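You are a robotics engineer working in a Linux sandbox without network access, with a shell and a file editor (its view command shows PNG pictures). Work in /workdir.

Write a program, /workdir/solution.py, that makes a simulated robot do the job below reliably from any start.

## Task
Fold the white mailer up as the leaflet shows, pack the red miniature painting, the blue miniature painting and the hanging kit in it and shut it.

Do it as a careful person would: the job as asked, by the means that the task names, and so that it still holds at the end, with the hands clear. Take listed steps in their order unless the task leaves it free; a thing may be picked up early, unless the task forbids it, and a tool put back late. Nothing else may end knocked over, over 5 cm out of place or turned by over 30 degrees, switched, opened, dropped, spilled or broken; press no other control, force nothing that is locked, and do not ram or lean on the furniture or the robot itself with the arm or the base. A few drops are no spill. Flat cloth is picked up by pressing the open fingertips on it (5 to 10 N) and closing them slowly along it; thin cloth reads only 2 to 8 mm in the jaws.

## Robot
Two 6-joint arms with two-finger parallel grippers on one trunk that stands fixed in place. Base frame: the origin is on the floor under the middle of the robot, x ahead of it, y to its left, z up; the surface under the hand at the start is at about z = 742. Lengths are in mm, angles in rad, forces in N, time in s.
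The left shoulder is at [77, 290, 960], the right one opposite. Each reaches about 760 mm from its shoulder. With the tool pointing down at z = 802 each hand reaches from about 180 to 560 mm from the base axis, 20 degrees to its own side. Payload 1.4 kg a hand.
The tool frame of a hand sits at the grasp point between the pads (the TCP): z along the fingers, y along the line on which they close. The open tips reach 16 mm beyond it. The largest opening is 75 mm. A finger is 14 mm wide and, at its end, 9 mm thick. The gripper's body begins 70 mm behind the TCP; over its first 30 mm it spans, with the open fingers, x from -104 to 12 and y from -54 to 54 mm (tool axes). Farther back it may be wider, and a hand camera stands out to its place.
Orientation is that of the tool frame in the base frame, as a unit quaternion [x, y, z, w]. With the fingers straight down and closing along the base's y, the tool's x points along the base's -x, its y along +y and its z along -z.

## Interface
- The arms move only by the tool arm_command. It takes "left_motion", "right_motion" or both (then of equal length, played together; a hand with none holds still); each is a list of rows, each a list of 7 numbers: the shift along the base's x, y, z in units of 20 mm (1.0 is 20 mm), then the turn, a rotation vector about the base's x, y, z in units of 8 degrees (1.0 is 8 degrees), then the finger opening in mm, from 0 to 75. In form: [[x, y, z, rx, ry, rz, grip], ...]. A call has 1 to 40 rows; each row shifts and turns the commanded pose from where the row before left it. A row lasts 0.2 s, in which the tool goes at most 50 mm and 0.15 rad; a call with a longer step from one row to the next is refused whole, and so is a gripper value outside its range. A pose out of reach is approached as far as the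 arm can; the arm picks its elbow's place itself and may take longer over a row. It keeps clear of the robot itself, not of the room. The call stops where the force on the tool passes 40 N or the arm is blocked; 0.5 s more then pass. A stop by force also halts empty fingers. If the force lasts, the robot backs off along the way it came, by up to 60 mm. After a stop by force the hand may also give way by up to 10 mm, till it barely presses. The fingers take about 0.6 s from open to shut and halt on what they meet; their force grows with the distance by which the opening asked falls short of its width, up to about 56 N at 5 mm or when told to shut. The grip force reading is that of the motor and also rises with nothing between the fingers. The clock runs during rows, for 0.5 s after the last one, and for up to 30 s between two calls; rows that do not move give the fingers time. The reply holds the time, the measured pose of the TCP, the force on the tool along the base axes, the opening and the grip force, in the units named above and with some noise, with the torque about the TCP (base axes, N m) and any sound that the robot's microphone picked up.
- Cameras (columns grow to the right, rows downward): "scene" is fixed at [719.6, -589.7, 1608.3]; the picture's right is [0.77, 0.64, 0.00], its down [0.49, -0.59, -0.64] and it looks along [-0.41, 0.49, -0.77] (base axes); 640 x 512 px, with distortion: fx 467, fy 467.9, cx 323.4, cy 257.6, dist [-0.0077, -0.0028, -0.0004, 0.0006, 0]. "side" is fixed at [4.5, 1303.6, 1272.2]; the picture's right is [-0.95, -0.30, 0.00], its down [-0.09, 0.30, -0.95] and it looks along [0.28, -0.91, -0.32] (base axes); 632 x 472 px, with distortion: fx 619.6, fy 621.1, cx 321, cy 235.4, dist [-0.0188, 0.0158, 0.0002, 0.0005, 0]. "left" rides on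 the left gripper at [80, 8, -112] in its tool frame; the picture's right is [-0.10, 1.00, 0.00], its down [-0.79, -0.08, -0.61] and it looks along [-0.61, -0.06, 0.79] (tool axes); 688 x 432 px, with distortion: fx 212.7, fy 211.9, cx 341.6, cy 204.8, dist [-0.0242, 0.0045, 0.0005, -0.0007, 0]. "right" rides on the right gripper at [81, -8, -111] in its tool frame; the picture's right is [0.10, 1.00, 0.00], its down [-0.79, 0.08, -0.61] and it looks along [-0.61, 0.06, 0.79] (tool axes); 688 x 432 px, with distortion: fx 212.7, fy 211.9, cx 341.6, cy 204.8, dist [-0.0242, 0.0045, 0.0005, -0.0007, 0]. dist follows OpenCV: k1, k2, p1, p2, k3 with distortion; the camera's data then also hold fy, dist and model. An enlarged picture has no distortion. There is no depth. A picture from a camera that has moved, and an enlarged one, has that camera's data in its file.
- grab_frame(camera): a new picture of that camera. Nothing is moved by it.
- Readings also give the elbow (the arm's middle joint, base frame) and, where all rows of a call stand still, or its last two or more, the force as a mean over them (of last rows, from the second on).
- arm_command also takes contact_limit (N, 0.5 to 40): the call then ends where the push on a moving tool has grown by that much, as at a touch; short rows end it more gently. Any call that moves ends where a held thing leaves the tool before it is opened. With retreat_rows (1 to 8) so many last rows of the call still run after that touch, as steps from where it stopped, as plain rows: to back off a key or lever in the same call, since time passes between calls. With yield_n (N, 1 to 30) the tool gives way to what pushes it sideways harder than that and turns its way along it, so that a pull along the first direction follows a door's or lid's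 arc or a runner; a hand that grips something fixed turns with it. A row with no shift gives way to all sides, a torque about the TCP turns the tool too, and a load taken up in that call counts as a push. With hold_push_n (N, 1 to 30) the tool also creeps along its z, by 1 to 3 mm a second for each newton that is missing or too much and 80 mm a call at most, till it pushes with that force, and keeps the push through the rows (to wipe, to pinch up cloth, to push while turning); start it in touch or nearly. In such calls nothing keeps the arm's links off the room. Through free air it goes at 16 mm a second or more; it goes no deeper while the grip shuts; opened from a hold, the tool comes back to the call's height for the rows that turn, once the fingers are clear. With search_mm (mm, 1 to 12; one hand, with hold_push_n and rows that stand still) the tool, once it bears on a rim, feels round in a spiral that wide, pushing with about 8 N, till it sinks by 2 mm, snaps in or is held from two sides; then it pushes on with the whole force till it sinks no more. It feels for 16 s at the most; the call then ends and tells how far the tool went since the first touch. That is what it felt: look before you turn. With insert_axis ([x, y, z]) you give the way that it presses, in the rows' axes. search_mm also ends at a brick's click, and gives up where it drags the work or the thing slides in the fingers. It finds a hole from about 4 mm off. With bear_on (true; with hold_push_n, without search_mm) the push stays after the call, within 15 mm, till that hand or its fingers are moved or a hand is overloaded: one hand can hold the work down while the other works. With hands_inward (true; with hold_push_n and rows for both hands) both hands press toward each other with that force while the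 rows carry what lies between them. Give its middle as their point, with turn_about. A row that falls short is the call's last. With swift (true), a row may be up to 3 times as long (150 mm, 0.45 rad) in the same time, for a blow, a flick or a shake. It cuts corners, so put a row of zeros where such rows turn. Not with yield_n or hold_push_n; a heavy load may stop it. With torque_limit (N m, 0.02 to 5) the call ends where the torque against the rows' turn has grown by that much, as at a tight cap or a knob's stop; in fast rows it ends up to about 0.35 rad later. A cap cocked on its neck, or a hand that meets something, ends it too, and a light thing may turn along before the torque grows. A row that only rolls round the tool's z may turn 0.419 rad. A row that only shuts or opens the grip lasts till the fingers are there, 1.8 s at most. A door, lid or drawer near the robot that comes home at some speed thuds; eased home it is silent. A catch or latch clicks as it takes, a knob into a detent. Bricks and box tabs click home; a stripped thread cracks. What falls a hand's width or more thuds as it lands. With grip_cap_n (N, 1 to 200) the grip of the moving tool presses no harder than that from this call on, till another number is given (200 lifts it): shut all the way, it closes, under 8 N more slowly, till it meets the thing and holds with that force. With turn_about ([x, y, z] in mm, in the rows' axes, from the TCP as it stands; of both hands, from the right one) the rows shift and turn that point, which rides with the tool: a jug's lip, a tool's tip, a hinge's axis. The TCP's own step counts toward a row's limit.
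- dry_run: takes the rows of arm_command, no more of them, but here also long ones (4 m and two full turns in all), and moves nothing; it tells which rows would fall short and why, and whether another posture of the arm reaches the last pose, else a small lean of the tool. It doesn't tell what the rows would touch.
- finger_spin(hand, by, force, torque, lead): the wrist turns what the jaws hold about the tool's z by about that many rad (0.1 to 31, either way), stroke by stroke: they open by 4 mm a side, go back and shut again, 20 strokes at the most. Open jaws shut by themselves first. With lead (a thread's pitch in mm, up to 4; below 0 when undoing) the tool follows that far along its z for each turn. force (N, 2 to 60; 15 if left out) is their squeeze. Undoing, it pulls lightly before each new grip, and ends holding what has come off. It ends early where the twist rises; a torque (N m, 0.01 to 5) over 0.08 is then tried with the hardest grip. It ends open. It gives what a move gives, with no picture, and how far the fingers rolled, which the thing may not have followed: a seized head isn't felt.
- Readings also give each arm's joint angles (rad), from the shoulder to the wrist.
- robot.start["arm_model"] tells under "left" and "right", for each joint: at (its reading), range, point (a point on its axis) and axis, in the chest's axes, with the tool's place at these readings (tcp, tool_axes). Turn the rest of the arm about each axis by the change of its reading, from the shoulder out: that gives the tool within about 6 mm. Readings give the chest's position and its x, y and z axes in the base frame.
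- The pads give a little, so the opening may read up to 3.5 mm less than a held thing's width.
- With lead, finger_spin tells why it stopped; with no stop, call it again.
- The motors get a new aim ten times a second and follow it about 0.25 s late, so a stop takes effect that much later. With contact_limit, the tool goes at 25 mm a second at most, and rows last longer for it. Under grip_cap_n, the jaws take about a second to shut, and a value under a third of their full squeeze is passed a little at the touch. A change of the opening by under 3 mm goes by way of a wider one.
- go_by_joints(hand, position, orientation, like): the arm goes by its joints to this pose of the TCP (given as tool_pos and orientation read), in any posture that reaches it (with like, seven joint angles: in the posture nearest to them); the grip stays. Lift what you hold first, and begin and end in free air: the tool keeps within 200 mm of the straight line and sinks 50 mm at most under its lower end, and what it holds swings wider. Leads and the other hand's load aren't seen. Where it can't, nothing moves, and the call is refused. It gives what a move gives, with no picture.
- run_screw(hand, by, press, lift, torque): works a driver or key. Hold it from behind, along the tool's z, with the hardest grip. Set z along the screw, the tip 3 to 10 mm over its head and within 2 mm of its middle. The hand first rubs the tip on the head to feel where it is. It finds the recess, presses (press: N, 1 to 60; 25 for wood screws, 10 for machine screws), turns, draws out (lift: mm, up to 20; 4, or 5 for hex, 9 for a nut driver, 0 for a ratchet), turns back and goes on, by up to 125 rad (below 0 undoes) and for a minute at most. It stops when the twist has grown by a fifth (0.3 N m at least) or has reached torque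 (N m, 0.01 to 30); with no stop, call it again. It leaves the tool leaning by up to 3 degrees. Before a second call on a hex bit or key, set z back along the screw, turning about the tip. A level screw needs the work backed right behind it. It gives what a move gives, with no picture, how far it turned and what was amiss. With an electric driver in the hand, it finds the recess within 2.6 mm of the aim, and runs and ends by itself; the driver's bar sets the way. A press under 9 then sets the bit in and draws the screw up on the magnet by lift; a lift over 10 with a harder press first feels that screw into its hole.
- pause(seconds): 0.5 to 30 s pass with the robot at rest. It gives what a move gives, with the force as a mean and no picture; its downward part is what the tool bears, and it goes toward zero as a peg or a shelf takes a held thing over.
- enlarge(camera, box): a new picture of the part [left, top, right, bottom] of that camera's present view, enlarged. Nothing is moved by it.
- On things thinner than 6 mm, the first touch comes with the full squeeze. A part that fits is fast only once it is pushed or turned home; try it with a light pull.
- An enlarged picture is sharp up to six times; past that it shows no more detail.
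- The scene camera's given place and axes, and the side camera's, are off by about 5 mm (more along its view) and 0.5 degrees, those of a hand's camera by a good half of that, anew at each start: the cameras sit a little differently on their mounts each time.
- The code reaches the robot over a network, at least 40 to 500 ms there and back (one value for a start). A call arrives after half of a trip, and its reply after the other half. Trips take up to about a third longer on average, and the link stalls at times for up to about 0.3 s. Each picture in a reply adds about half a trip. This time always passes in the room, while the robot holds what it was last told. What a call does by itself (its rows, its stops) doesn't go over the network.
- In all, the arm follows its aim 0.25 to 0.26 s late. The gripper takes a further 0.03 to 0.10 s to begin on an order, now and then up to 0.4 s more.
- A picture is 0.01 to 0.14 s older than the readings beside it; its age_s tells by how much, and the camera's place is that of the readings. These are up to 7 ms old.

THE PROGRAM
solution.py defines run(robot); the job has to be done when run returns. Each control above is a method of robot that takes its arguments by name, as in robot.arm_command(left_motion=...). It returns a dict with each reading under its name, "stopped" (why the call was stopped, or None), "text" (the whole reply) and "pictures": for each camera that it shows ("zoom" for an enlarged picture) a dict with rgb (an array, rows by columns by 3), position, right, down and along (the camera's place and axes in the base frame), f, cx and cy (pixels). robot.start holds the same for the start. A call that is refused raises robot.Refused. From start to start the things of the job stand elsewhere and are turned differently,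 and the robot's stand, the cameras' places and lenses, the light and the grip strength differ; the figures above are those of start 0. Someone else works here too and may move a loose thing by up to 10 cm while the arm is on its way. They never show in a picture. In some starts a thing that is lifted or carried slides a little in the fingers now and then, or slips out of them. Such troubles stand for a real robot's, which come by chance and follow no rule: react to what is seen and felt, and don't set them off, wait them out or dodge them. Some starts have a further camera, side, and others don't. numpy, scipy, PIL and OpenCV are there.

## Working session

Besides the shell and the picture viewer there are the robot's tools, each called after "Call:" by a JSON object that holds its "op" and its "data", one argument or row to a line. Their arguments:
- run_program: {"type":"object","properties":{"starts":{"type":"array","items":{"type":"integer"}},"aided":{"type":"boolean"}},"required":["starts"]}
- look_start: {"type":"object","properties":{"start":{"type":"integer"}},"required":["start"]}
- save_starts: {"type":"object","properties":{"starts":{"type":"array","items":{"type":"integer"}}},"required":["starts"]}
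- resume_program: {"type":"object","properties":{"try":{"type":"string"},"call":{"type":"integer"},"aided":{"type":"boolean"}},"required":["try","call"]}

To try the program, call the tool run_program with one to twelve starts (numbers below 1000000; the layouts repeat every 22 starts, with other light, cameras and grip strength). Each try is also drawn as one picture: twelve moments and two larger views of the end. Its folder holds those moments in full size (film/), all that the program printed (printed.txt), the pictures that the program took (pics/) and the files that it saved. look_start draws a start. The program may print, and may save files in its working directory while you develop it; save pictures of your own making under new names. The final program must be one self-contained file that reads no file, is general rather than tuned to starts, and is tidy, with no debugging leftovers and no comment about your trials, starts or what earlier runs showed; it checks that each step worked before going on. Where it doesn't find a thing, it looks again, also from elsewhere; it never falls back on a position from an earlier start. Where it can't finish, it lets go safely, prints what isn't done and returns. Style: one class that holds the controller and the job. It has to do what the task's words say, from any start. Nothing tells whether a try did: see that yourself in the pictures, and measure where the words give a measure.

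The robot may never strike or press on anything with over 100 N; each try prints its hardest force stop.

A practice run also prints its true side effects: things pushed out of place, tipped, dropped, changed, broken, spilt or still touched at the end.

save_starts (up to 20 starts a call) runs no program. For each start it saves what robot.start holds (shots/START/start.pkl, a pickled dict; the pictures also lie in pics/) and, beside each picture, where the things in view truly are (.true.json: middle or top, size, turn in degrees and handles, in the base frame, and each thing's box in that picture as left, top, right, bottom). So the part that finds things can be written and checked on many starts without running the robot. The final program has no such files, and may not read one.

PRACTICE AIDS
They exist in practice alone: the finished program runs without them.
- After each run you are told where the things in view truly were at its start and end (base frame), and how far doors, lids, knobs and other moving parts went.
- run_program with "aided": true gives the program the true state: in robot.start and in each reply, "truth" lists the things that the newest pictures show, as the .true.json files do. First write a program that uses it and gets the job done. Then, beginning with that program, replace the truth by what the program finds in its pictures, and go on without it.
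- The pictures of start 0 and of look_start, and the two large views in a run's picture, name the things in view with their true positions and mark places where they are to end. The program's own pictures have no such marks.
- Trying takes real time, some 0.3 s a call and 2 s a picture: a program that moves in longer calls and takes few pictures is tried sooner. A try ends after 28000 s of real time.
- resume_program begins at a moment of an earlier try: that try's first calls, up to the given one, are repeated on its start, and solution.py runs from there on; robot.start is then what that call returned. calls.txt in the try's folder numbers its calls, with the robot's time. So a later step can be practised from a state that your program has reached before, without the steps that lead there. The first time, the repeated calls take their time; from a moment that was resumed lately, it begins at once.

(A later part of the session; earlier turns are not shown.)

Call:
{"op": "run_program", "data": {
  "starts": [143,150,153,139,147,133,151,165,172,132,135,144]
}}

```text
start 143: the program ran to its end; ended at 1189 s after 508 calls; force stops 0; side effects: none; picture: runs/100_start143/film.png
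truly, at the start (base frame, mm): white mailer middle [418.0, 12.0, 743.0], turned -104.0 degrees; red miniature painting middle [507.0, 312.0, 750.0], turned -134.0 degrees; white mailer inside top [422.0, 11.0, 745.0], turned -104.0 degrees; blue miniature painting middle [572.0, 193.0, 750.0], turned -17.0 degrees; hanging kit middle [402.0, -290.0, 750.0], turned 173.0 degrees; white mailer right front ear middle [301.0, -78.0, 743.0], turned to -0.0 degrees (shut 90.0, open 0.0); white mailer front wall middle [328.0, 34.0, 743.0], turned to 0.0 degrees (shut 90.0, open 0.0); white mailer right outer wall middle [387.0, -114.0, 743.0], turned to -0.0 degrees (shut 90.0, open 0.0); white mailer right wall top middle [377.0, -153.0, 743.0], turned to 0.0 degrees (shut 90.0, open 0.0); white mailer right inner wall middle [368.0, -191.0, 743.0], turned to 0.0 degrees (shut 90.0, open 0.0); white mailer left front ear middle [356.0, 146.0, 743.0], turned to -0.0 degrees (shut 90.0, open 0.0); white mailer right back ear middle [479.0, -122.0, 743.0], turned to 0.0 degrees (shut 90.0, open 0.0); white mailer back wall middle [508.0, -11.0, 743.0], turned to -0.0 degrees (shut 90.0, open 0.0); white mailer left outer wall middle [449.0, 138.0, 743.0], turned to -0.0 degrees (shut 90.0, open 0.0); white mailer left wall top middle [458.0, 177.0, 743.0], turned to 0.0 degrees (shut 90.0, open 0.0); white mailer left back ear middle [534.0, 102.0, 743.0], turned to 0.0 degrees (shut 90.0, open 0.0)
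truly, at the end (base frame, mm): white mailer middle [334.0, 2.0, 743.0], turned -92.0 degrees; red miniature painting middle [346.0, 8.0, 753.0], turned 90.0 degrees; white mailer inside top [338.0, 2.0, 745.0], turned -92.0 degrees; blue miniature painting middle [345.0, 14.0, 769.0], turned -93.0 degrees; hanging kit middle [345.0, -3.0, 785.0], turned -92.0 degrees; white mailer left wall top middle [336.0, 92.0, 817.0], turned to 90.3 degrees (shut 90.0, open 0.0); white mailer right wall top middle [331.0, -88.0, 816.0], turned to 91.6 degrees (shut 90.0, open 0.0); white mailer left outer wall middle [336.0, 95.0, 780.0], turned to 89.6 degrees (shut 90.0, open 0.0); white mailer left back ear middle [369.0, 91.0, 779.0], turned to 89.5 degrees (shut 90.0, open 0.0); white mailer right outer wall middle [331.0, -92.0, 780.0], turned to 89.6 degrees (shut 90.0, open 0.0); white mailer left inner wall middle [336.0, 88.0, 781.0], turned to 89.1 degrees (shut 90.0, open 0.0); white mailer right back ear middle [363.0, -89.0, 779.0], turned to 89.5 degrees (shut 90.0, open 0.0); white mailer left front ear middle [303.0, 93.0, 780.0], turned to 89.5 degrees (shut 90.0, open 0.0); white mailer left lid wing middle [342.0, 78.0, 788.0], turned to 101.5 degrees (shut 90.0, open 0.0); white mailer right inner wall middle [331.0, -84.0, 780.0], turned to 87.9 degrees (shut 90.0, open 0.0); white mailer right lid wing middle [337.0, -75.0, 788.0], turned to 101.5 degrees (shut 90.0, open 0.0)
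truly, parts that move: white mailer right front ear turns from 90 (shut) to 0 (open) degrees: -0 at the start, -39.9 to 172 on the way, 89.5 at the end; white mailer front wall turns from 90 (shut) to 0 (open) degrees: 0 at the start, 0 to 151.4 on the way, 86.9 at the end; white mailer right outer wall turns from 90 (shut) to 0 (open) degrees: -0 at the start, -0.1 to 90.5 on the way, 89.6 at the end; white mailer right wall top turns from 90 (shut) to 0 (open) degrees: 0 at the start, 0 to 99.2 on the way, 91.6 at the end; white mailer right inner wall turns from 90 (shut) to 0 (open) degrees: 0 at the start, 0 to 109.8 on the way, 87.9 at the end; white mailer left front ear turns from 90 (shut) to 0 (open) degrees: -0 at the start, -39.9 to 172 on the way, 89.5 at the end; white mailer right back ear turns from 90 (shut) to 0 (open) degrees: 0 at the start, -57.3 to 172 on the way, 89.5 at the end; white mailer back wall turns from 90 (shut) to 0 (open) degrees: -0 at the start, -0 to 155.8 on the way, 88 at the end
The mailer is folded, packed and shut.

start 150: the program ran to its end; ended at 1307 s after 503 calls; force stops 1, the hardest at 40 N; side effects: none; picture: runs/100_start150/film.png
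truly, at the start (base frame, mm): white mailer middle [413.0, 8.0, 744.0], turned -85.0 degrees; red miniature painting middle [258.0, 377.0, 750.0], turned 145.0 degrees; white mailer inside top [417.0, 9.0, 745.0], turned -85.0 degrees; blue miniature painting middle [290.0, 258.0, 750.0], turned 162.0 degrees; hanging kit middle [423.0, -422.0, 750.0], turned -80.0 degrees; white mailer left inner wall middle [394.0, 216.0, 744.0], turned to 0.0 degrees (shut 90.0, open 0.0); white mailer left wall top middle [398.0, 177.0, 744.0], turned to -0.0 degrees (shut 90.0, open 0.0); white mailer left outer wall middle [401.0, 138.0, 744.0], turned to 0.1 degrees (shut 90.0, open 0.0); white mailer left front ear middle [312.0, 115.0, 744.0], turned to 0.3 degrees (shut 90.0, open 0.0); white mailer left back ear middle [494.0, 131.0, 744.0], turned to 0.4 degrees (shut 90.0, open 0.0); white mailer right front ear middle [332.0, -115.0, 744.0], turned to 0.3 degrees (shut 90.0, open 0.0); white mailer front wall middle [321.0, 0.0, 744.0], turned to 0.1 degrees (shut 90.0, open 0.0); white mailer right outer wall middle [425.0, -121.0, 744.0], turned to 0.0 degrees (shut 90.0, open 0.0); white mailer left lid wing middle [586.0, 133.0, 747.0], turned to -0.9 degrees (shut 90.0, open 0.0); white mailer back wall middle [506.0, 17.0, 743.0], turned to 0.0 degrees (shut 90.0, open 0.0); white mailer right wall top middle [428.0, -161.0, 744.0], turned to 0.0 degrees (shut 90.0, open 0.0)
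truly, at the end (base frame, mm): white mailer middle [355.0, -7.0, 743.0], turned -94.0 degrees; red miniature painting middle [363.0, -2.0, 753.0], turned 87.0 degrees; white mailer inside top [359.0, -8.0, 745.0], turned -94.0 degrees; blue miniature painting middle [366.0, -2.0, 769.0], turned 86.0 degrees; hanging kit middle [369.0, -15.0, 785.0], turned 86.0 degrees; white mailer left wall top middle [362.0, 83.0, 816.0], turned to 92.9 degrees (shut 90.0, open 0.0); white mailer right wall top middle [348.0, -97.0, 817.0], turned to 89.5 degrees (shut 90.0, open 0.0); white mailer left outer wall middle [362.0, 86.0, 780.0], turned to 89.6 degrees (shut 90.0, open 0.0); white mailer left back ear middle [394.0, 80.0, 779.0], turned to 89.5 degrees (shut 90.0, open 0.0); white mailer left inner wall middle [362.0, 79.0, 780.0], turned to 86.5 degrees (shut 90.0, open 0.0); white mailer left front ear middle [329.0, 85.0, 780.0], turned to 89.5 degrees (shut 90.0, open 0.0); white mailer left lid wing middle [366.0, 68.0, 788.0], turned to 101.8 degrees (shut 90.0, open 0.0); white mailer right outer wall middle [347.0, -101.0, 780.0], turned to 89.6 degrees (shut 90.0, open 0.0); white mailer right back ear middle [380.0, -100.0, 779.0], turned to 89.5 degrees (shut 90.0, open 0.0); white mailer right inner wall middle [348.0, -94.0, 781.0], turned to 89.9 degrees (shut 90.0, open 0.0); white mailer right lid wing middle [354.0, -84.0, 788.0], turned to 101.8 degrees (shut 90.0, open 0.0)
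truly, parts that move: white mailer left inner wall turns from 90 (shut) to 0 (open) degrees: 0 at the start, -0.1 to 101.7 on the way, 86.5 at the end; white mailer left wall top turns from 90 (shut) to 0 (open) degrees: -0 at the start, -0.1 to 98.4 on the way, 92.9 at the end; white mailer left outer wall turns from 90 (shut) to 0 (open) degrees: 0.1 at the start, 0 to 90.5 on the way, 89.6 at the end; white mailer left front ear turns from 90 (shut) to 0 (open) degrees: 0.3 at the start, -36.9 to 172 on the way, 89.5 at the end; white mailer left back ear turns from 90 (shut) to 0 (open) degrees: 0.4 at the start, -31.4 to 168.8 on the way, 89.5 at the end; white mailer right front ear turns from 90 (shut) to 0 (open) degrees: 0.3 at the start, -36.9 to 172 on the way, 89.5 at the end; white mailer front wall turns from 90 (shut) to 0 (open) degrees: 0.1 at the start, 0 to 150.6 on the way, 87.4 at the end; white mailer right outer wall turns from 90 (shut) to 0 (open) degrees: 0 at the start, 0 to 90.4 on the way, 89.6 at the end
The mailer is folded, packed and shut.

start 153: the program ran to its end; ended at 1191 s after 509 calls; force stops 0; side effects: none; picture: runs/100_start153/film.png
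truly, at the start (base frame, mm): white mailer middle [391.0, -56.0, 744.0], turned -76.0 degrees; red miniature painting middle [299.0, 245.0, 750.0], turned -73.0 degrees; white mailer inside top [395.0, -55.0, 745.0], turned -76.0 degrees; blue miniature painting middle [521.0, 195.0, 750.0], turned 3.0 degrees; hanging kit middle [399.0, -405.0, 750.0], turned 133.0 degrees; white mailer right front ear middle [329.0, -189.0, 744.0], turned to -0.0 degrees (shut 90.0, open 0.0); white mailer front wall middle [301.0, -78.0, 744.0], turned to 0.0 degrees (shut 90.0, open 0.0); white mailer left front ear middle [275.0, 35.0, 744.0], turned to -0.0 degrees (shut 90.0, open 0.0); white mailer right outer wall middle [422.0, -182.0, 744.0], turned to 0.0 degrees (shut 90.0, open 0.0); white mailer left wall top middle [352.0, 109.0, 743.0], turned to 0.0 degrees (shut 90.0, open 0.0); white mailer left inner wall middle [342.0, 147.0, 744.0], turned to 0.0 degrees (shut 90.0, open 0.0); white mailer left outer wall middle [361.0, 70.0, 744.0], turned to -0.0 degrees (shut 90.0, open 0.0); white mailer right wall top middle [431.0, -221.0, 744.0], turned to -0.0 degrees (shut 90.0, open 0.0); white mailer right inner wall middle [440.0, -259.0, 744.0], turned to -0.0 degrees (shut 90.0, open 0.0); white mailer right back ear middle [507.0, -146.0, 744.0], turned to 0.0 degrees (shut 90.0, open 0.0); white mailer left back ear middle [453.0, 78.0, 744.0], turned to 0.0 degrees (shut 90.0, open 0.0)
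truly, at the end (base frame, mm): white mailer middle [337.0, -9.0, 743.0], turned -93.0 degrees; red miniature painting middle [347.0, -4.0, 753.0], turned -91.0 degrees; white mailer inside top [341.0, -9.0, 745.0], turned -93.0 degrees; blue miniature painting middle [346.0, -4.0, 769.0], turned -91.0 degrees; hanging kit middle [350.0, -18.0, 785.0], turned -92.0 degrees; white mailer left wall top middle [341.0, 81.0, 817.0], turned to 89.5 degrees (shut 90.0, open 0.0); white mailer right wall top middle [332.0, -99.0, 817.0], turned to 87.9 degrees (shut 90.0, open 0.0); white mailer left outer wall middle [341.0, 85.0, 780.0], turned to 89.6 degrees (shut 90.0, open 0.0); white mailer left back ear middle [374.0, 80.0, 780.0], turned to 89.5 degrees (shut 90.0, open 0.0); white mailer left inner wall middle [341.0, 77.0, 781.0], turned to 89.9 degrees (shut 90.0, open 0.0); white mailer left front ear middle [308.0, 83.0, 780.0], turned to 89.5 degrees (shut 90.0, open 0.0); white mailer left lid wing middle [347.0, 68.0, 788.0], turned to 100.4 degrees (shut 90.0, open 0.0); white mailer right outer wall middle [332.0, -102.0, 780.0], turned to 89.6 degrees (shut 90.0, open 0.0); white mailer right back ear middle [365.0, -101.0, 780.0], turned to 89.5 degrees (shut 90.0, open 0.0); white mailer right inner wall middle [332.0, -95.0, 781.0], turned to 91.6 degrees (shut 90.0, open 0.0); white mailer right lid wing middle [339.0, -86.0, 787.0], turned to 100.7 degrees (shut 90.0, open 0.0)
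truly, parts that move: white mailer right front ear turns from 90 (shut) to 0 (open) degrees: -0 at the start, -66.1 to 172 on the way, 89.5 at the end; white mailer front wall turns from 90 (shut) to 0 (open) degrees: 0 at the start, 0 to 159 on the way, 87.1 at the end; white mailer left front ear turns from 90 (shut) to 0 (open) degrees: -0 at the start, -66.1 to 172 on the way, 89.5 at the end; white mailer right outer wall turns from 90 (shut) to 0 (open) degrees: 0 at the start, -0.1 to 90.5 on the way, 89.6 at the end; white mailer left wall top turns from 90 (shut) to 0 (open) degrees: 0 at the start, 0 to 99.6 on the way, 89.5 at the end; white mailer left inner wall turns from 90 (shut) to 0 (open) degrees: 0 at the start, 0 to 109.5 on the way, 89.9 at the end; white mailer left outer wall turns from 90 (shut) to 0 (open) degrees: -0 at the start, -5.8 to 90.5 on the way, 89.6 at the end; white mailer right wall top turns from 90 (shut) to 0 (open) degrees: -0 at the start, -0 to 99.2 on the way, 87.9 at the end
The mailer is folded, packed and shut.

start 139: the program ran to its end; ended at 1166 s after 470 calls; force stops 1, the hardest at 40 N; side effects: none; picture: runs/100_start139/film.png
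truly, at the start (base frame, mm): white mailer middle [417.0, -31.0, 743.0], turned -146.0 degrees; red miniature painting middle [297.0, 403.0, 750.0], turned -43.0 degrees; white mailer inside top [420.0, -35.0, 745.0], turned -146.0 degrees; blue miniature painting middle [378.0, 242.0, 750.0], turned 18.0 degrees; hanging kit middle [242.0, -262.0, 750.0], turned 58.0 degrees; white mailer left front ear middle [461.0, 109.0, 743.0], turned to -0.0 degrees (shut 90.0, open 0.0); white mailer front wall middle [365.0, 45.0, 743.0], turned to 0.0 degrees (shut 90.0, open 0.0); white mailer right wall top middle [277.0, -127.0, 743.0], turned to 0.0 degrees (shut 90.0, open 0.0); white mailer right front ear middle [271.0, -21.0, 743.0], turned to -0.0 degrees (shut 90.0, open 0.0); white mailer right outer wall middle [310.0, -105.0, 743.0], turned to -0.0 degrees (shut 90.0, open 0.0); white mailer right inner wall middle [245.0, -149.0, 743.0], turned to 0.0 degrees (shut 90.0, open 0.0); white mailer left outer wall middle [525.0, 42.0, 743.0], turned to -0.0 degrees (shut 90.0, open 0.0); white mailer left wall top middle [558.0, 65.0, 743.0], turned to 0.0 degrees (shut 90.0, open 0.0); white mailer right back ear middle [374.0, -172.0, 743.0], turned to 0.0 degrees (shut 90.0, open 0.0); white mailer left inner wall middle [590.0, 87.0, 743.0], turned to 0.0 degrees (shut 90.0, open 0.0); white mailer back wall middle [470.0, -108.0, 743.0], turned to -0.0 degrees (shut 90.0, open 0.0)
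truly, at the end (base frame, mm): white mailer middle [341.0, -3.0, 743.0], turned -90.0 degrees; red miniature painting middle [349.0, -1.0, 753.0], turned -89.0 degrees; white mailer inside top [345.0, -3.0, 745.0], turned -90.0 degrees; blue miniature painting middle [351.0, -1.0, 769.0], turned -90.0 degrees; hanging kit middle [352.0, -6.0, 785.0], turned 90.0 degrees; white mailer left wall top middle [341.0, 87.0, 816.0], turned to 90.6 degrees (shut 90.0, open 0.0); white mailer right wall top middle [341.0, -93.0, 816.0], turned to 91.5 degrees (shut 90.0, open 0.0); white mailer left outer wall middle [341.0, 91.0, 780.0], turned to 89.6 degrees (shut 90.0, open 0.0); white mailer left back ear middle [374.0, 87.0, 780.0], turned to 89.5 degrees (shut 90.0, open 0.0); white mailer left inner wall middle [341.0, 83.0, 780.0], turned to 88.8 degrees (shut 90.0, open 0.0); white mailer left lid wing middle [348.0, 74.0, 788.0], turned to 100.7 degrees (shut 90.0, open 0.0); white mailer right outer wall middle [341.0, -97.0, 780.0], turned to 89.6 degrees (shut 90.0, open 0.0); white mailer left front ear middle [308.0, 87.0, 780.0], turned to 89.5 degrees (shut 90.0, open 0.0); white mailer right back ear middle [374.0, -93.0, 780.0], turned to 89.5 degrees (shut 90.0, open 0.0); white mailer right inner wall middle [341.0, -89.0, 780.0], turned to 88.0 degrees (shut 90.0, open 0.0); white mailer right front ear middle [308.0, -93.0, 780.0], turned to 89.5 degrees (shut 90.0, open 0.0)
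truly, parts that move: white mailer left front ear turns from 90 (shut) to 0 (open) degrees: -0 at the start, -38.7 to 172 on the way, 89.5 at the end; white mailer front wall turns from 90 (shut) to 0 (open) degrees: 0 at the start, 0 to 151.1 on the way, 86.9 at the end; white mailer right wall top turns from 90 (shut) to 0 (open) degrees: 0 at the start, 0 to 99.4 on the way, 91.5 at the end; white mailer right front ear turns from 90 (shut) to 0 (open) degrees: -0 at the start, -38.7 to 172 on the way, 89.5 at the end; white mailer right outer wall turns from 90 (shut) to 0 (open) degrees: -0 at the start, -0 to 90.4 on the way, 89.6 at the end; white mailer right inner wall turns from 90 (shut) to 0 (open) degrees: 0 at the start, 0 to 103.7 on the way, 88 at the end; white mailer left outer wall turns from 90 (shut) to 0 (open) degrees: -0 at the start, -0 to 90.4 on the way, 89.6 at the end; white mailer left wall top turns from 90 (shut) to 0 (open) degrees: 0 at the start, 0 to 99.2 on the way, 90.6 at the end
The mailer is folded, packed and shut.

start 147: the program ran to its end; ended at 1242 s after 509 calls; force stops 1, the hardest at 40 N; side effects: none; picture: runs/100_start147/film.png
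truly, at the start (base frame, mm): white mailer middle [415.0, -68.0, 743.0], turned -68.0 degrees; red miniature painting middle [463.0, 156.0, 750.0], turned -101.0 degrees; white mailer inside top [419.0, -67.0, 745.0], turned -68.0 degrees; blue miniature painting middle [424.0, 258.0, 750.0], turned 75.0 degrees; hanging kit middle [485.0, -463.0, 750.0], turned -36.0 degrees; white mailer front wall middle [329.0, -103.0, 743.0], turned to -0.0 degrees (shut 90.0, open 0.0); white mailer right front ear middle [373.0, -209.0, 743.0], turned to -0.0 degrees (shut 90.0, open 0.0); white mailer left front ear middle [288.0, 5.0, 743.0], turned to -0.0 degrees (shut 90.0, open 0.0); white mailer right outer wall middle [463.0, -189.0, 743.0], turned to -0.0 degrees (shut 90.0, open 0.0); white mailer right wall top middle [478.0, -226.0, 743.0], turned to 0.0 degrees (shut 90.0, open 0.0); white mailer left outer wall middle [367.0, 52.0, 743.0], turned to -0.0 degrees (shut 90.0, open 0.0); white mailer right inner wall middle [492.0, -263.0, 743.0], turned to 0.0 degrees (shut 90.0, open 0.0); white mailer back wall middle [502.0, -34.0, 743.0], turned to -0.0 degrees (shut 90.0, open 0.0); white mailer right back ear middle [543.0, -142.0, 743.0], turned to 0.0 degrees (shut 90.0, open 0.0); white mailer left wall top middle [353.0, 89.0, 743.0], turned to 0.0 degrees (shut 90.0, open 0.0); white mailer left inner wall middle [338.0, 126.0, 743.0], turned to 0.0 degrees (shut 90.0, open 0.0)
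truly, at the end (base frame, mm): white mailer middle [355.0, 6.0, 743.0], turned -93.0 degrees; red miniature painting middle [363.0, 6.0, 753.0], turned -92.0 degrees; white mailer inside top [359.0, 6.0, 745.0], turned -93.0 degrees; blue miniature painting middle [364.0, 12.0, 769.0], turned 87.0 degrees; hanging kit middle [365.0, 6.0, 785.0], turned 88.0 degrees; white mailer left wall top middle [358.0, 96.0, 816.0], turned to 92.9 degrees (shut 90.0, open 0.0); white mailer right wall top middle [351.0, -84.0, 816.0], turned to 93.1 degrees (shut 90.0, open 0.0); white mailer left outer wall middle [359.0, 99.0, 780.0], turned to 89.6 degrees (shut 90.0, open 0.0); white mailer left back ear middle [391.0, 95.0, 779.0], turned to 89.5 degrees (shut 90.0, open 0.0); white mailer left front ear middle [325.0, 97.0, 780.0], turned to 89.5 degrees (shut 90.0, open 0.0); white mailer left inner wall middle [358.0, 92.0, 780.0], turned to 86.5 degrees (shut 90.0, open 0.0); white mailer left lid wing middle [363.0, 83.0, 788.0], turned to 100.4 degrees (shut 90.0, open 0.0); white mailer right outer wall middle [350.0, -88.0, 780.0], turned to 89.6 degrees (shut 90.0, open 0.0); white mailer right back ear middle [383.0, -86.0, 779.0], turned to 89.5 degrees (shut 90.0, open 0.0); white mailer right inner wall middle [351.0, -80.0, 780.0], turned to 86.3 degrees (shut 90.0, open 0.0); white mailer right lid wing middle [357.0, -71.0, 788.0], turned to 100.9 degrees (shut 90.0, open 0.0)
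truly, parts that move: white mailer front wall turns from 90 (shut) to 0 (open) degrees: -0 at the start, -0 to 150.5 on the way, 86.1 at the end; white mailer right front ear turns from 90 (shut) to 0 (open) degrees: -0 at the start, -36.4 to 172 on the way, 89.5 at the end; white mailer left front ear turns from 90 (shut) to 0 (open) degrees: -0 at the start, -36.4 to 172 on the way, 89.5 at the end; white mailer right outer wall turns from 90 (shut) to 0 (open) degrees: -0 at the start, -0 to 90.5 on the way, 89.6 at the end; white mailer right wall top turns from 90 (shut) to 0 (open) degrees: 0 at the start, -0.1 to 99.2 on the way, 93.1 at the end; white mailer left outer wall turns from 90 (shut) to 0 (open) degrees: -0 at the start, -0 to 90.4 on the way, 89.6 at the end; white mailer right inner wall turns from 90 (shut) to 0 (open) degrees: 0 at the start, -0.1 to 110 on the way, 86.3 at the end; white mailer back wall turns from 90 (shut) to 0 (open) degrees: -0 at the start, -0.1 to 152 on the way, 88.2 at the end
The mailer is folded, packed and shut.

start 133: the program ran to its end; ended at 1269 s after 520 calls; force stops 0; side effects: none; picture: runs/100_start133/film.png
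truly, at the start (base frame, mm): white mailer middle [373.0, 16.0, 743.0], turned -101.0 degrees; red miniature painting middle [353.0, 446.0, 750.0], turned 94.0 degrees; white mailer inside top [377.0, 15.0, 745.0], turned -101.0 degrees; blue miniature painting middle [550.0, 308.0, 750.0], turned -60.0 degrees; hanging kit middle [497.0, -234.0, 750.0], turned -132.0 degrees; white mailer left inner wall middle [411.0, 221.0, 743.0], turned to 0.0 degrees (shut 90.0, open 0.0); white mailer left wall top middle [404.0, 183.0, 743.0], turned to 0.0 degrees (shut 90.0, open 0.0); white mailer left outer wall middle [397.0, 144.0, 743.0], turned to -0.0 degrees (shut 90.0, open 0.0); white mailer left front ear middle [304.0, 146.0, 743.0], turned to -0.0 degrees (shut 90.0, open 0.0); white mailer right front ear middle [262.0, -81.0, 743.0], turned to -0.0 degrees (shut 90.0, open 0.0); white mailer front wall middle [282.0, 33.0, 743.0], turned to 0.0 degrees (shut 90.0, open 0.0); white mailer right outer wall middle [349.0, -112.0, 743.0], turned to -0.0 degrees (shut 90.0, open 0.0); white mailer left back ear middle [484.0, 112.0, 743.0], turned to 0.0 degrees (shut 90.0, open 0.0); white mailer right wall top middle [342.0, -151.0, 743.0], turned to 0.0 degrees (shut 90.0, open 0.0); white mailer right inner wall middle [334.0, -190.0, 743.0], turned to 0.0 degrees (shut 90.0, open 0.0); white mailer right back ear middle [442.0, -114.0, 743.0], turned to 0.0 degrees (shut 90.0, open 0.0)
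truly, at the end (base frame, mm): white mailer middle [351.0, -1.0, 743.0], turned -89.0 degrees; red miniature painting middle [361.0, 5.0, 753.0], turned -88.0 degrees; white mailer inside top [355.0, -1.0, 745.0], turned -89.0 degrees; blue miniature painting middle [363.0, 6.0, 769.0], turned -87.0 degrees; hanging kit middle [365.0, -6.0, 785.0], turned -88.0 degrees; white mailer left wall top middle [349.0, 89.0, 816.0], turned to 93.1 degrees (shut 90.0, open 0.0); white mailer right wall top middle [352.0, -91.0, 816.0], turned to 91.2 degrees (shut 90.0, open 0.0); white mailer left outer wall middle [349.0, 93.0, 780.0], turned to 89.6 degrees (shut 90.0, open 0.0); white mailer right outer wall middle [352.0, -94.0, 780.0], turned to 89.6 degrees (shut 90.0, open 0.0); white mailer left back ear middle [382.0, 90.0, 780.0], turned to 89.5 degrees (shut 90.0, open 0.0); white mailer right back ear middle [385.0, -90.0, 780.0], turned to 89.5 degrees (shut 90.0, open 0.0); white mailer left inner wall middle [349.0, 86.0, 780.0], turned to 86.4 degrees (shut 90.0, open 0.0); white mailer right inner wall middle [352.0, -87.0, 780.0], turned to 88.3 degrees (shut 90.0, open 0.0); white mailer right front ear middle [319.0, -92.0, 780.0], turned to 89.5 degrees (shut 90.0, open 0.0); white mailer left lid wing middle [355.0, 76.0, 788.0], turned to 100.5 degrees (shut 90.0, open 0.0); white mailer left front ear middle [316.0, 89.0, 780.0], turned to 89.5 degrees (shut 90.0, open 0.0)
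truly, parts that move: white mailer left inner wall turns from 90 (shut) to 0 (open) degrees: 0 at the start, 0 to 110.2 on the way, 86.4 at the end; white mailer left wall top turns from 90 (shut) to 0 (open) degrees: 0 at the start, 0 to 99.1 on the way, 93.1 at the end; white mailer left outer wall turns from 90 (shut) to 0 (open) degrees: -0 at the start, -0 to 90.6 on the way, 89.6 at the end; white mailer left front ear turns from 90 (shut) to 0 (open) degrees: -0 at the start, -50.8 to 172 on the way, 89.5 at the end; white mailer right front ear turns from 90 (shut) to 0 (open) degrees: -0 at the start, -50.8 to 172 on the way, 89.5 at the end; white mailer front wall turns from 90 (shut) to 0 (open) degrees: 0 at the start, 0 to 154.4 on the way, 86.9 at the end; white mailer right outer wall turns from 90 (shut) to 0 (open) degrees: -0 at the start, -0 to 90.4 on the way, 89.6 at the end; white mailer left back ear turns from 90 (shut) to 0 (open) degrees: 0 at the start, -45.4 to 170.7 on the way, 89.5 at the end
The mailer is folded, packed and shut.

start 151: the program ran to its end; ended at 1268 s after 510 calls; force stops 0; side effects: none; picture: runs/100_start151/film.png
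truly, at the start (base frame, mm): white mailer middle [489.0, -56.0, 743.0], turned -124.0 degrees; red miniature painting middle [448.0, 184.0, 750.0], turned 155.0 degrees; white mailer inside top [492.0, -58.0, 745.0], turned -124.0 degrees; blue miniature painting middle [528.0, 294.0, 750.0], turned 8.0 degrees; hanging kit middle [430.0, -381.0, 750.0], turned 102.0 degrees; white mailer right front ear middle [348.0, -100.0, 743.0], turned to -0.0 degrees (shut 90.0, open 0.0); white mailer right wall top middle [393.0, -197.0, 743.0], turned to 0.0 degrees (shut 90.0, open 0.0); white mailer right outer wall middle [415.0, -164.0, 743.0], turned to -0.0 degrees (shut 90.0, open 0.0); white mailer right inner wall middle [371.0, -229.0, 743.0], turned to 0.0 degrees (shut 90.0, open 0.0); white mailer front wall middle [412.0, -4.0, 743.0], turned to 0.0 degrees (shut 90.0, open 0.0); white mailer right back ear middle [499.0, -203.0, 743.0], turned to 0.0 degrees (shut 90.0, open 0.0); white mailer back wall middle [566.0, -109.0, 743.0], turned to -0.0 degrees (shut 90.0, open 0.0); white mailer left front ear middle [478.0, 91.0, 743.0], turned to -0.0 degrees (shut 90.0, open 0.0); white mailer right lid wing middle [579.0, -250.0, 743.0], turned to 0.0 degrees (shut 90.0, open 0.0); white mailer left outer wall middle [562.0, 51.0, 743.0], turned to -0.0 degrees (shut 90.0, open 0.0); white mailer lid middle [641.0, -160.0, 743.0], turned to -0.0 degrees (shut 90.0, open 0.0)
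truly, at the end (base frame, mm): white mailer middle [355.0, 8.0, 743.0], turned -95.0 degrees; red miniature painting middle [366.0, 11.0, 753.0], turned 88.0 degrees; white mailer inside top [359.0, 8.0, 745.0], turned -95.0 degrees; blue miniature painting middle [369.0, 16.0, 769.0], turned -94.0 degrees; hanging kit middle [367.0, 1.0, 785.0], turned 85.0 degrees; white mailer left wall top middle [364.0, 98.0, 817.0], turned to 90.2 degrees (shut 90.0, open 0.0); white mailer right wall top middle [347.0, -82.0, 817.0], turned to 80.6 degrees (shut 90.0, open 0.0); white mailer left outer wall middle [364.0, 101.0, 780.0], turned to 89.6 degrees (shut 90.0, open 0.0); white mailer left front ear middle [331.0, 101.0, 780.0], turned to 89.5 degrees (shut 90.0, open 0.0); white mailer left inner wall middle [364.0, 94.0, 781.0], turned to 89.2 degrees (shut 90.0, open 0.0); white mailer left back ear middle [397.0, 95.0, 780.0], turned to 89.5 degrees (shut 90.0, open 0.0); white mailer left lid wing middle [370.0, 84.0, 788.0], turned to 101.1 degrees (shut 90.0, open 0.0); white mailer right back ear middle [380.0, -85.0, 780.0], turned to 89.5 degrees (shut 90.0, open 0.0); white mailer right outer wall middle [347.0, -85.0, 780.0], turned to 89.7 degrees (shut 90.0, open 0.0); white mailer right inner wall middle [347.0, -78.0, 782.0], turned to 98.7 degrees (shut 90.0, open 0.0); white mailer right lid wing middle [355.0, -69.0, 787.0], turned to 100.9 degrees (shut 90.0, open 0.0)
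truly, parts that move: white mailer right front ear turns from 90 (shut) to 0 (open) degrees: -0 at the start, -69.6 to 172 on the way, 89.5 at the end; white mailer right wall top turns from 90 (shut) to 0 (open) degrees: 0 at the start, -0.1 to 99.6 on the way, 80.6 at the end; white mailer right outer wall turns from 90 (shut) to 0 (open) degrees: -0 at the start, -0 to 90.4 on the way, 89.7 at the end; white mailer right inner wall turns from 90 (shut) to 0 (open) degrees: 0 at the start, -0.1 to 110.8 on the way, 98.7 at the end; white mailer front wall turns from 90 (shut) to 0 (open) degrees: 0 at the start, 0 to 160 on the way, 87.1 at the end; white mailer right back ear turns from 90 (shut) to 0 (open) degrees: 0 at the start, -37.3 to 168.6 on the way, 89.5 at the end; white mailer back wall turns from 90 (shut) to 0 (open) degrees: -0 at the start, -0 to 150.4 on the way, 87.2 at the end; white mailer left front ear turns from 90 (shut) to 0 (open) degrees: -0 at the start, -69.6 to 172 on the way, 89.5 at the end
The mailer is folded, packed and shut.

start 165: the program ran to its end; ended at 375 s after 211 calls; force stops 0; side effects: none; picture: runs/100_start165/film.png
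truly, at the start (base frame, mm): white mailer middle [418.0, 12.0, 743.0], turned -104.0 degrees; red miniature painting middle [507.0, 312.0, 750.0], turned -134.0 degrees; white mailer inside top [422.0, 11.0, 745.0], turned -104.0 degrees; blue miniature painting middle [572.0, 193.0, 750.0], turned -17.0 degrees; hanging kit middle [402.0, -290.0, 750.0], turned 173.0 degrees; white mailer right front ear middle [301.0, -78.0, 743.0], turned to -0.0 degrees (shut 90.0, open 0.0); white mailer front wall middle [328.0, 34.0, 743.0], turned to 0.0 degrees (shut 90.0, open 0.0); white mailer right outer wall middle [387.0, -114.0, 743.0], turned to -0.0 degrees (shut 90.0, open 0.0); white mailer right wall top middle [377.0, -153.0, 743.0], turned to 0.0 degrees (shut 90.0, open 0.0); white mailer right inner wall middle [368.0, -191.0, 743.0], turned to 0.0 degrees (shut 90.0, open 0.0); white mailer right back ear middle [479.0, -122.0, 743.0], turned to 0.0 degrees (shut 90.0, open 0.0); white mailer left front ear middle [356.0, 146.0, 743.0], turned to -0.0 degrees (shut 90.0, open 0.0); white mailer back wall middle [508.0, -11.0, 743.0], turned to -0.0 degrees (shut 90.0, open 0.0); white mailer left outer wall middle [449.0, 138.0, 743.0], turned to -0.0 degrees (shut 90.0, open 0.0); white mailer right lid wing middle [570.0, -138.0, 743.0], turned to 0.0 degrees (shut 90.0, open 0.0); white mailer left wall top middle [458.0, 177.0, 743.0], turned to 0.0 degrees (shut 90.0, open 0.0)
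truly, at the end (base frame, mm): white mailer middle [422.0, -48.0, 744.0], turned -8.0 degrees; red miniature painting middle [348.0, 396.0, 750.0], turned 160.0 degrees; white mailer inside top [423.0, -44.0, 745.0], turned -8.0 degrees; blue miniature painting middle [502.0, 400.0, 750.0], turned -20.0 degrees; hanging kit middle [343.0, -530.0, 750.0], turned -161.0 degrees; white mailer tuck flap middle [459.0, 221.0, 744.0], turned to 0.0 degrees (shut 90.0, open 0.0); white mailer left lid wing middle [339.0, 149.0, 744.0], turned to 0.7 degrees (shut 90.0, open 0.0); white mailer front wall middle [410.0, -136.0, 760.0], turned to 27.4 degrees (shut 90.0, open 0.0); white mailer left front ear middle [296.0, -120.0, 760.0], turned to 0.0 degrees (shut 90.0, open 0.0); white mailer lid middle [447.0, 134.0, 744.0], turned to 0.2 degrees (shut 90.0, open 0.0); white mailer right front ear middle [524.0, -151.0, 760.0], turned to 0.0 degrees (shut 90.0, open 0.0); white mailer left back ear middle [320.0, 58.0, 744.0], turned to 0.7 degrees (shut 90.0, open 0.0); white mailer back wall middle [435.0, 44.0, 744.0], turned to -0.3 degrees (shut 90.0, open 0.0); white mailer left outer wall middle [293.0, -31.0, 744.0], turned to 0.0 degrees (shut 90.0, open 0.0); white mailer right lid wing middle [555.0, 119.0, 744.0], turned to 0.1 degrees (shut 90.0, open 0.0); white mailer left wall top middle [254.0, -25.0, 744.0], turned to -0.1 degrees (shut 90.0, open 0.0)
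truly, parts that move: white mailer right front ear turns from 90 (shut) to 0 (open) degrees: -0 at the start, -0 to -0 on the way, 0 at the end; white mailer front wall turns from 90 (shut) to 0 (open) degrees: 0 at the start, 0 to 78 on the way, 27.4 at the end; white mailer right outer wall turns from 90 (shut) to 0 (open) degrees: -0 at the start, -0.1 to 0.2 on the way, 0 at the end; white mailer right wall top turns from 90 (shut) to 0 (open) degrees: 0 at the start, 0 to 0.1 on the way, 0 at the end; white mailer right inner wall turns from 90 (shut) to 0 (open) degrees: 0 at the start, 0 to 0 on the way, -0 at the end; white mailer right back ear turns from 90 (shut) to 0 (open) degrees: 0 at the start, 0 to 0.1 on the way, 0.1 at the end; white mailer left front ear turns from 90 (shut) to 0 (open) degrees: -0 at the start, -0 to -0 on the way, 0 at the end; white mailer back wall turns from 90 (shut) to 0 (open) degrees: -0 at the start, -0.7 to 0.6 on the way, -0.3 at the end
Stopped: the mailer could not be turned. Not done: standing the front and back walls up, folding the side walls, packing, folding the wings and the flap, shutting the lid.

start 172: the program ran to its end; ended at 1166 s after 481 calls; force stops 2, the hardest at 40 N; side effects: none; picture: runs/100_start172/film.png
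truly, at the start (base frame, mm): white mailer middle [414.0, 10.0, 744.0], turned -85.0 degrees; red miniature painting middle [258.0, 377.0, 750.0], turned 145.0 degrees; white mailer inside top [418.0, 10.0, 745.0], turned -85.0 degrees; blue miniature painting middle [290.0, 258.0, 750.0], turned 162.0 degrees; hanging kit middle [423.0, -422.0, 750.0], turned -80.0 degrees; white mailer left wall top middle [400.0, 179.0, 744.0], turned to -0.0 degrees (shut 90.0, open 0.0); white mailer left outer wall middle [403.0, 139.0, 744.0], turned to 0.1 degrees (shut 90.0, open 0.0); white mailer left inner wall middle [397.0, 218.0, 744.0], turned to 0.1 degrees (shut 90.0, open 0.0); white mailer left front ear middle [313.0, 117.0, 744.0], turned to 0.3 degrees (shut 90.0, open 0.0); white mailer left back ear middle [496.0, 132.0, 744.0], turned to 0.6 degrees (shut 90.0, open 0.0); white mailer right front ear middle [332.0, -113.0, 744.0], turned to 0.3 degrees (shut 90.0, open 0.0); white mailer front wall middle [322.0, 2.0, 744.0], turned to 0.1 degrees (shut 90.0, open 0.0); white mailer back wall middle [507.0, 18.0, 743.0], turned to 0.0 degrees (shut 90.0, open 0.0); white mailer left lid wing middle [588.0, 134.0, 747.0], turned to -0.9 degrees (shut 90.0, open 0.0); white mailer right outer wall middle [425.0, -120.0, 744.0], turned to 0.0 degrees (shut 90.0, open 0.0); white mailer right wall top middle [428.0, -159.0, 744.0], turned to -0.0 degrees (shut 90.0, open 0.0)
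truly, at the end (base frame, mm): white mailer middle [356.0, -5.0, 743.0], turned -96.0 degrees; red miniature painting middle [365.0, 1.0, 753.0], turned 86.0 degrees; white mailer inside top [360.0, -5.0, 745.0], turned -96.0 degrees; blue miniature painting middle [366.0, -2.0, 769.0], turned 86.0 degrees; hanging kit middle [366.0, -9.0, 785.0], turned 85.0 degrees; white mailer left wall top middle [365.0, 85.0, 816.0], turned to 90.7 degrees (shut 90.0, open 0.0); white mailer right wall top middle [347.0, -95.0, 816.0], turned to 91.8 degrees (shut 90.0, open 0.0); white mailer left outer wall middle [366.0, 88.0, 780.0], turned to 89.6 degrees (shut 90.0, open 0.0); white mailer left front ear middle [332.0, 88.0, 780.0], turned to 89.5 degrees (shut 90.0, open 0.0); white mailer left inner wall middle [365.0, 81.0, 780.0], turned to 88.7 degrees (shut 90.0, open 0.0); white mailer left back ear middle [398.0, 81.0, 780.0], turned to 89.5 degrees (shut 90.0, open 0.0); white mailer left lid wing middle [371.0, 71.0, 788.0], turned to 100.9 degrees (shut 90.0, open 0.0); white mailer right outer wall middle [347.0, -98.0, 780.0], turned to 89.6 degrees (shut 90.0, open 0.0); white mailer right back ear middle [380.0, -98.0, 780.0], turned to 89.5 degrees (shut 90.0, open 0.0); white mailer right inner wall middle [347.0, -91.0, 780.0], turned to 87.6 degrees (shut 90.0, open 0.0); white mailer right lid wing middle [356.0, -82.0, 787.0], turned to 100.8 degrees (shut 90.0, open 0.0)
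truly, parts that move: white mailer left wall top turns from 90 (shut) to 0 (open) degrees: -0 at the start, -0.1 to 99.1 on the way, 90.7 at the end; white mailer left outer wall turns from 90 (shut) to 0 (open) degrees: 0.1 at the start, 0 to 90.4 on the way, 89.6 at the end; white mailer left inner wall turns from 90 (shut) to 0 (open) degrees: 0.1 at the start, 0 to 101.8 on the way, 88.7 at the end; white mailer left front ear turns from 90 (shut) to 0 (open) degrees: 0.3 at the start, -50.2 to 172 on the way, 89.5 at the end; white mailer left back ear turns from 90 (shut) to 0 (open) degrees: 0.6 at the start, -41.2 to 171.2 on the way, 89.5 at the end; white mailer right front ear turns from 90 (shut) to 0 (open) degrees: 0.3 at the start, -50.2 to 172 on the way, 89.5 at the end; white mailer front wall turns from 90 (shut) to 0 (open) degrees: 0.1 at the start, -0 to 154.2 on the way, 86.9 at the end; white mailer back wall turns from 90 (shut) to 0 (open) degrees: 0 at the start, 0 to 151.4 on the way, 86.8 at the end
The mailer is folded, packed and shut.

start 132: the program ran to its end; ended at 1335 s after 509 calls; force stops 0; side effects: none; picture: runs/100_start132/film.png
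truly, at the start (base frame, mm): white mailer middle [410.0, -20.0, 743.0], turned -155.0 degrees; red miniature painting middle [297.0, 303.0, 750.0], turned -125.0 degrees; white mailer inside top [412.0, -24.0, 745.0], turned -155.0 degrees; blue miniature painting middle [364.0, 187.0, 750.0], turned -174.0 degrees; hanging kit middle [272.0, -393.0, 750.0], turned -174.0 degrees; white mailer right back ear middle [344.0, -152.0, 743.0], turned to 0.0 degrees (shut 90.0, open 0.0); white mailer right outer wall middle [292.0, -75.0, 743.0], turned to -0.0 degrees (shut 90.0, open 0.0); white mailer right wall top middle [256.0, -91.0, 743.0], turned to 0.0 degrees (shut 90.0, open 0.0); white mailer right inner wall middle [220.0, -108.0, 743.0], turned to 0.0 degrees (shut 90.0, open 0.0); white mailer right lid wing middle [388.0, -233.0, 743.0], turned to 0.0 degrees (shut 90.0, open 0.0); white mailer back wall middle [449.0, -105.0, 743.0], turned to -0.0 degrees (shut 90.0, open 0.0); white mailer right front ear middle [267.0, 15.0, 743.0], turned to -0.0 degrees (shut 90.0, open 0.0); white mailer lid middle [487.0, -188.0, 743.0], turned to -0.0 degrees (shut 90.0, open 0.0); white mailer front wall middle [371.0, 64.0, 743.0], turned to 0.0 degrees (shut 90.0, open 0.0); white mailer left back ear middle [553.0, -55.0, 743.0], turned to 0.0 degrees (shut 90.0, open 0.0); white mailer tuck flap middle [524.0, -268.0, 743.0], turned to -0.0 degrees (shut 90.0, open 0.0)
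truly, at the end (base frame, mm): white mailer middle [361.0, 7.0, 743.0], turned -89.0 degrees; red miniature painting middle [364.0, 17.0, 753.0], turned 91.0 degrees; white mailer inside top [365.0, 7.0, 745.0], turned -89.0 degrees; blue miniature painting middle [371.0, 19.0, 769.0], turned 90.0 degrees; hanging kit middle [369.0, 4.0, 785.0], turned 92.0 degrees; white mailer left wall top middle [360.0, 97.0, 817.0], turned to 85.0 degrees (shut 90.0, open 0.0); white mailer right wall top middle [362.0, -83.0, 817.0], turned to 80.0 degrees (shut 90.0, open 0.0); white mailer left outer wall middle [359.0, 101.0, 780.0], turned to 89.6 degrees (shut 90.0, open 0.0); white mailer right outer wall middle [362.0, -86.0, 780.0], turned to 89.7 degrees (shut 90.0, open 0.0); white mailer left back ear middle [392.0, 98.0, 780.0], turned to 89.5 degrees (shut 90.0, open 0.0); white mailer right back ear middle [394.0, -83.0, 780.0], turned to 89.5 degrees (shut 90.0, open 0.0); white mailer left inner wall middle [360.0, 94.0, 781.0], turned to 94.4 degrees (shut 90.0, open 0.0); white mailer right inner wall middle [362.0, -79.0, 782.0], turned to 99.4 degrees (shut 90.0, open 0.0); white mailer left front ear middle [326.0, 97.0, 780.0], turned to 89.5 degrees (shut 90.0, open 0.0); white mailer right front ear middle [328.0, -83.0, 780.0], turned to 89.5 degrees (shut 90.0, open 0.0); white mailer left lid wing middle [366.0, 84.0, 788.0], turned to 102.1 degrees (shut 90.0, open 0.0)
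truly, parts that move: white mailer right back ear turns from 90 (shut) to 0 (open) degrees: 0 at the start, -33.9 to 167.5 on the way, 89.5 at the end; white mailer right outer wall turns from 90 (shut) to 0 (open) degrees: -0 at the start, -0.1 to 90.5 on the way, 89.7 at the end; white mailer right wall top turns from 90 (shut) to 0 (open) degrees: 0 at the start, 0 to 97.8 on the way, 80 at the end; white mailer right inner wall turns from 90 (shut) to 0 (open) degrees: 0 at the start, 0 to 110.4 on the way, 99.4 at the end; white mailer right lid wing turns from 90 (shut) to 0 (open) degrees: 0 at the start, -0.1 to 172 on the way, 101.2 at the end; white mailer back wall turns from 90 (shut) to 0 (open) degrees: -0 at the start, -0 to 149.6 on the way, 87.9 at the end; white mailer right front ear turns from 90 (shut) to 0 (open) degrees: -0 at the start, -33.9 to 172 on the way, 89.5 at the end; white mailer lid turns from 90 (shut) to 0 (open) degrees: -0 at the start, -7.7 to 94.5 on the way, 94.5 at the end
The mailer is folded, packed and shut.

start 135: the program ran to its end; ended at 1147 s after 468 calls; force stops 0; side effects: none; picture: runs/100_start135/film.png
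truly, at the start (base frame, mm): white mailer middle [451.0, -122.0, 743.0], turned 8.0 degrees; red miniature painting middle [491.0, 376.0, 750.0], turned 78.0 degrees; white mailer inside top [450.0, -118.0, 745.0], turned 8.0 degrees; blue miniature painting middle [365.0, 279.0, 750.0], turned 0.0 degrees; hanging kit middle [276.0, -240.0, 750.0], turned 81.0 degrees; white mailer left outer wall middle [322.0, -139.0, 743.0], turned to -0.0 degrees (shut 90.0, open 0.0); white mailer left wall top middle [283.0, -144.0, 743.0], turned to 0.0 degrees (shut 90.0, open 0.0); white mailer left inner wall middle [244.0, -149.0, 743.0], turned to 0.0 degrees (shut 90.0, open 0.0); white mailer tuck flap middle [415.0, 148.0, 743.0], turned to -0.0 degrees (shut 90.0, open 0.0); white mailer left back ear middle [325.0, -46.0, 743.0], turned to 0.0 degrees (shut 90.0, open 0.0); white mailer left front ear middle [349.0, -228.0, 743.0], turned to -0.0 degrees (shut 90.0, open 0.0); white mailer left lid wing middle [319.0, 46.0, 743.0], turned to 0.0 degrees (shut 90.0, open 0.0); white mailer lid middle [427.0, 61.0, 743.0], turned to -0.0 degrees (shut 90.0, open 0.0); white mailer back wall middle [439.0, -29.0, 743.0], turned to -0.0 degrees (shut 90.0, open 0.0); white mailer front wall middle [463.0, -213.0, 743.0], turned to 0.0 degrees (shut 90.0, open 0.0); white mailer right lid wing middle [535.0, 75.0, 743.0], turned to 0.0 degrees (shut 90.0, open 0.0)
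truly, at the end (base frame, mm): white mailer middle [347.0, 18.0, 743.0], turned -88.0 degrees; red miniature painting middle [356.0, 19.0, 753.0], turned -86.0 degrees; white mailer inside top [351.0, 19.0, 745.0], turned -88.0 degrees; blue miniature painting middle [358.0, 23.0, 769.0], turned -87.0 degrees; hanging kit middle [356.0, 11.0, 785.0], turned 94.0 degrees; white mailer left wall top middle [344.0, 109.0, 816.0], turned to 92.5 degrees (shut 90.0, open 0.0); white mailer right wall top middle [350.0, -72.0, 817.0], turned to 90.1 degrees (shut 90.0, open 0.0); white mailer left outer wall middle [344.0, 112.0, 780.0], turned to 89.6 degrees (shut 90.0, open 0.0); white mailer left back ear middle [376.0, 110.0, 780.0], turned to 89.5 degrees (shut 90.0, open 0.0); white mailer right outer wall middle [350.0, -75.0, 780.0], turned to 89.6 degrees (shut 90.0, open 0.0); white mailer left inner wall middle [344.0, 105.0, 780.0], turned to 86.9 degrees (shut 90.0, open 0.0); white mailer left lid wing middle [349.0, 95.0, 791.0], turned to 102.7 degrees (shut 90.0, open 0.0); white mailer right back ear middle [382.0, -71.0, 780.0], turned to 89.5 degrees (shut 90.0, open 0.0); white mailer left front ear middle [311.0, 107.0, 780.0], turned to 89.5 degrees (shut 90.0, open 0.0); white mailer right lid wing middle [354.0, -58.0, 790.0], turned to 100.9 degrees (shut 90.0, open 0.0); white mailer right inner wall middle [350.0, -68.0, 781.0], turned to 89.4 degrees (shut 90.0, open 0.0)
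truly, parts that move: white mailer left outer wall turns from 90 (shut) to 0 (open) degrees: -0 at the start, -0 to 90.5 on the way, 89.6 at the end; white mailer left wall top turns from 90 (shut) to 0 (open) degrees: 0 at the start, -0.1 to 99.4 on the way, 92.5 at the end; white mailer left inner wall turns from 90 (shut) to 0 (open) degrees: 0 at the start, 0 to 106.6 on the way, 86.9 at the end; white mailer tuck flap turns from 90 (shut) to 0 (open) degrees: -0 at the start, -2.1 to 114.2 on the way, 87.3 at the end; white mailer left back ear turns from 90 (shut) to 0 (open) degrees: 0 at the start, -47.4 to 169.4 on the way, 89.5 at the end; white mailer left front ear turns from 90 (shut) to 0 (open) degrees: -0 at the start, -33.8 to 172 on the way, 89.5 at the end; white mailer left lid wing turns from 90 (shut) to 0 (open) degrees: 0 at the start, -0.1 to 172 on the way, 102.7 at the end; white mailer lid turns from 90 (shut) to 0 (open) degrees: -0 at the start, -7.8 to 91.7 on the way, 91.7 at the end
The mailer is folded, packed and shut.

start 144: the program ran to its end; ended at 1183 s after 477 calls; force stops 1, the hardest at 40 N; side effects: none; picture: runs/100_start144/film.png
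truly, at the start (base frame, mm): white mailer middle [367.0, -36.0, 743.0], turned 54.0 degrees; red miniature painting middle [363.0, 253.0, 750.0], turned 96.0 degrees; white mailer inside top [364.0, -34.0, 745.0], turned 54.0 degrees; blue miniature painting middle [252.0, 287.0, 750.0], turned -49.0 degrees; hanging kit middle [329.0, -293.0, 750.0], turned -129.0 degrees; white mailer left outer wall middle [292.0, -142.0, 743.0], turned to -0.0 degrees (shut 90.0, open 0.0); white mailer left wall top middle [268.0, -174.0, 743.0], turned to 0.0 degrees (shut 90.0, open 0.0); white mailer right back ear middle [360.0, 111.0, 743.0], turned to 0.0 degrees (shut 90.0, open 0.0); white mailer right lid wing middle [281.0, 160.0, 743.0], turned to 0.0 degrees (shut 90.0, open 0.0); white mailer left front ear middle [375.0, -183.0, 743.0], turned to -0.0 degrees (shut 90.0, open 0.0); white mailer left inner wall middle [246.0, -206.0, 743.0], turned to 0.0 degrees (shut 90.0, open 0.0); white mailer left back ear middle [226.0, -76.0, 743.0], turned to 0.0 degrees (shut 90.0, open 0.0); white mailer right wall top middle [466.0, 102.0, 743.0], turned to 0.0 degrees (shut 90.0, open 0.0); white mailer front wall middle [443.0, -90.0, 743.0], turned to 0.0 degrees (shut 90.0, open 0.0); white mailer right outer wall middle [443.0, 70.0, 743.0], turned to -0.0 degrees (shut 90.0, open 0.0); white mailer right inner wall middle [489.0, 134.0, 743.0], turned to 0.0 degrees (shut 90.0, open 0.0)
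truly, at the end (base frame, mm): white mailer middle [355.0, 12.0, 743.0], turned -88.0 degrees; red miniature painting middle [366.0, 17.0, 753.0], turned 95.0 degrees; white mailer inside top [359.0, 12.0, 745.0], turned -88.0 degrees; blue miniature painting middle [368.0, 17.0, 769.0], turned -86.0 degrees; hanging kit middle [368.0, 6.0, 785.0], turned -87.0 degrees; white mailer left wall top middle [352.0, 102.0, 817.0], turned to 89.2 degrees (shut 90.0, open 0.0); white mailer right wall top middle [358.0, -78.0, 817.0], turned to 88.4 degrees (shut 90.0, open 0.0); white mailer left outer wall middle [352.0, 105.0, 780.0], turned to 89.6 degrees (shut 90.0, open 0.0); white mailer left back ear middle [385.0, 103.0, 780.0], turned to 89.5 degrees (shut 90.0, open 0.0); white mailer right outer wall middle [359.0, -82.0, 780.0], turned to 89.6 degrees (shut 90.0, open 0.0); white mailer left inner wall middle [352.0, 98.0, 781.0], turned to 90.2 degrees (shut 90.0, open 0.0); white mailer left lid wing middle [359.0, 89.0, 788.0], turned to 100.9 degrees (shut 90.0, open 0.0); white mailer left front ear middle [319.0, 101.0, 780.0], turned to 89.5 degrees (shut 90.0, open 0.0); white mailer right back ear middle [391.0, -77.0, 780.0], turned to 89.5 degrees (shut 90.0, open 0.0); white mailer right inner wall middle [358.0, -74.0, 781.0], turned to 91.0 degrees (shut 90.0, open 0.0); white mailer right front ear middle [325.0, -79.0, 780.0], turned to 89.5 degrees (shut 90.0, open 0.0)
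truly, parts that move: white mailer left outer wall turns from 90 (shut) to 0 (open) degrees: -0 at the start, -0 to 90.5 on the way, 89.6 at the end; white mailer left wall top turns from 90 (shut) to 0 (open) degrees: 0 at the start, 0 to 99.4 on the way, 89.2 at the end; white mailer right back ear turns from 90 (shut) to 0 (open) degrees: 0 at the start, -42 to 172 on the way, 89.5 at the end; white mailer right lid wing turns from 90 (shut) to 0 (open) degrees: 0 at the start, 0 to 172 on the way, 101.1 at the end; white mailer left front ear turns from 90 (shut) to 0 (open) degrees: -0 at the start, -45.4 to 172 on the way, 89.5 at the end; white mailer left inner wall turns from 90 (shut) to 0 (open) degrees: 0 at the start, 0 to 110.9 on the way, 90.2 at the end; white mailer left back ear turns from 90 (shut) to 0 (open) degrees: 0 at the start, -42 to 171.3 on the way, 89.5 at the end; white mailer right wall top turns from 90 (shut) to 0 (open) degrees: 0 at the start, 0 to 99.2 on the way, 88.4 at the end
The mailer is folded, packed and shut.
```

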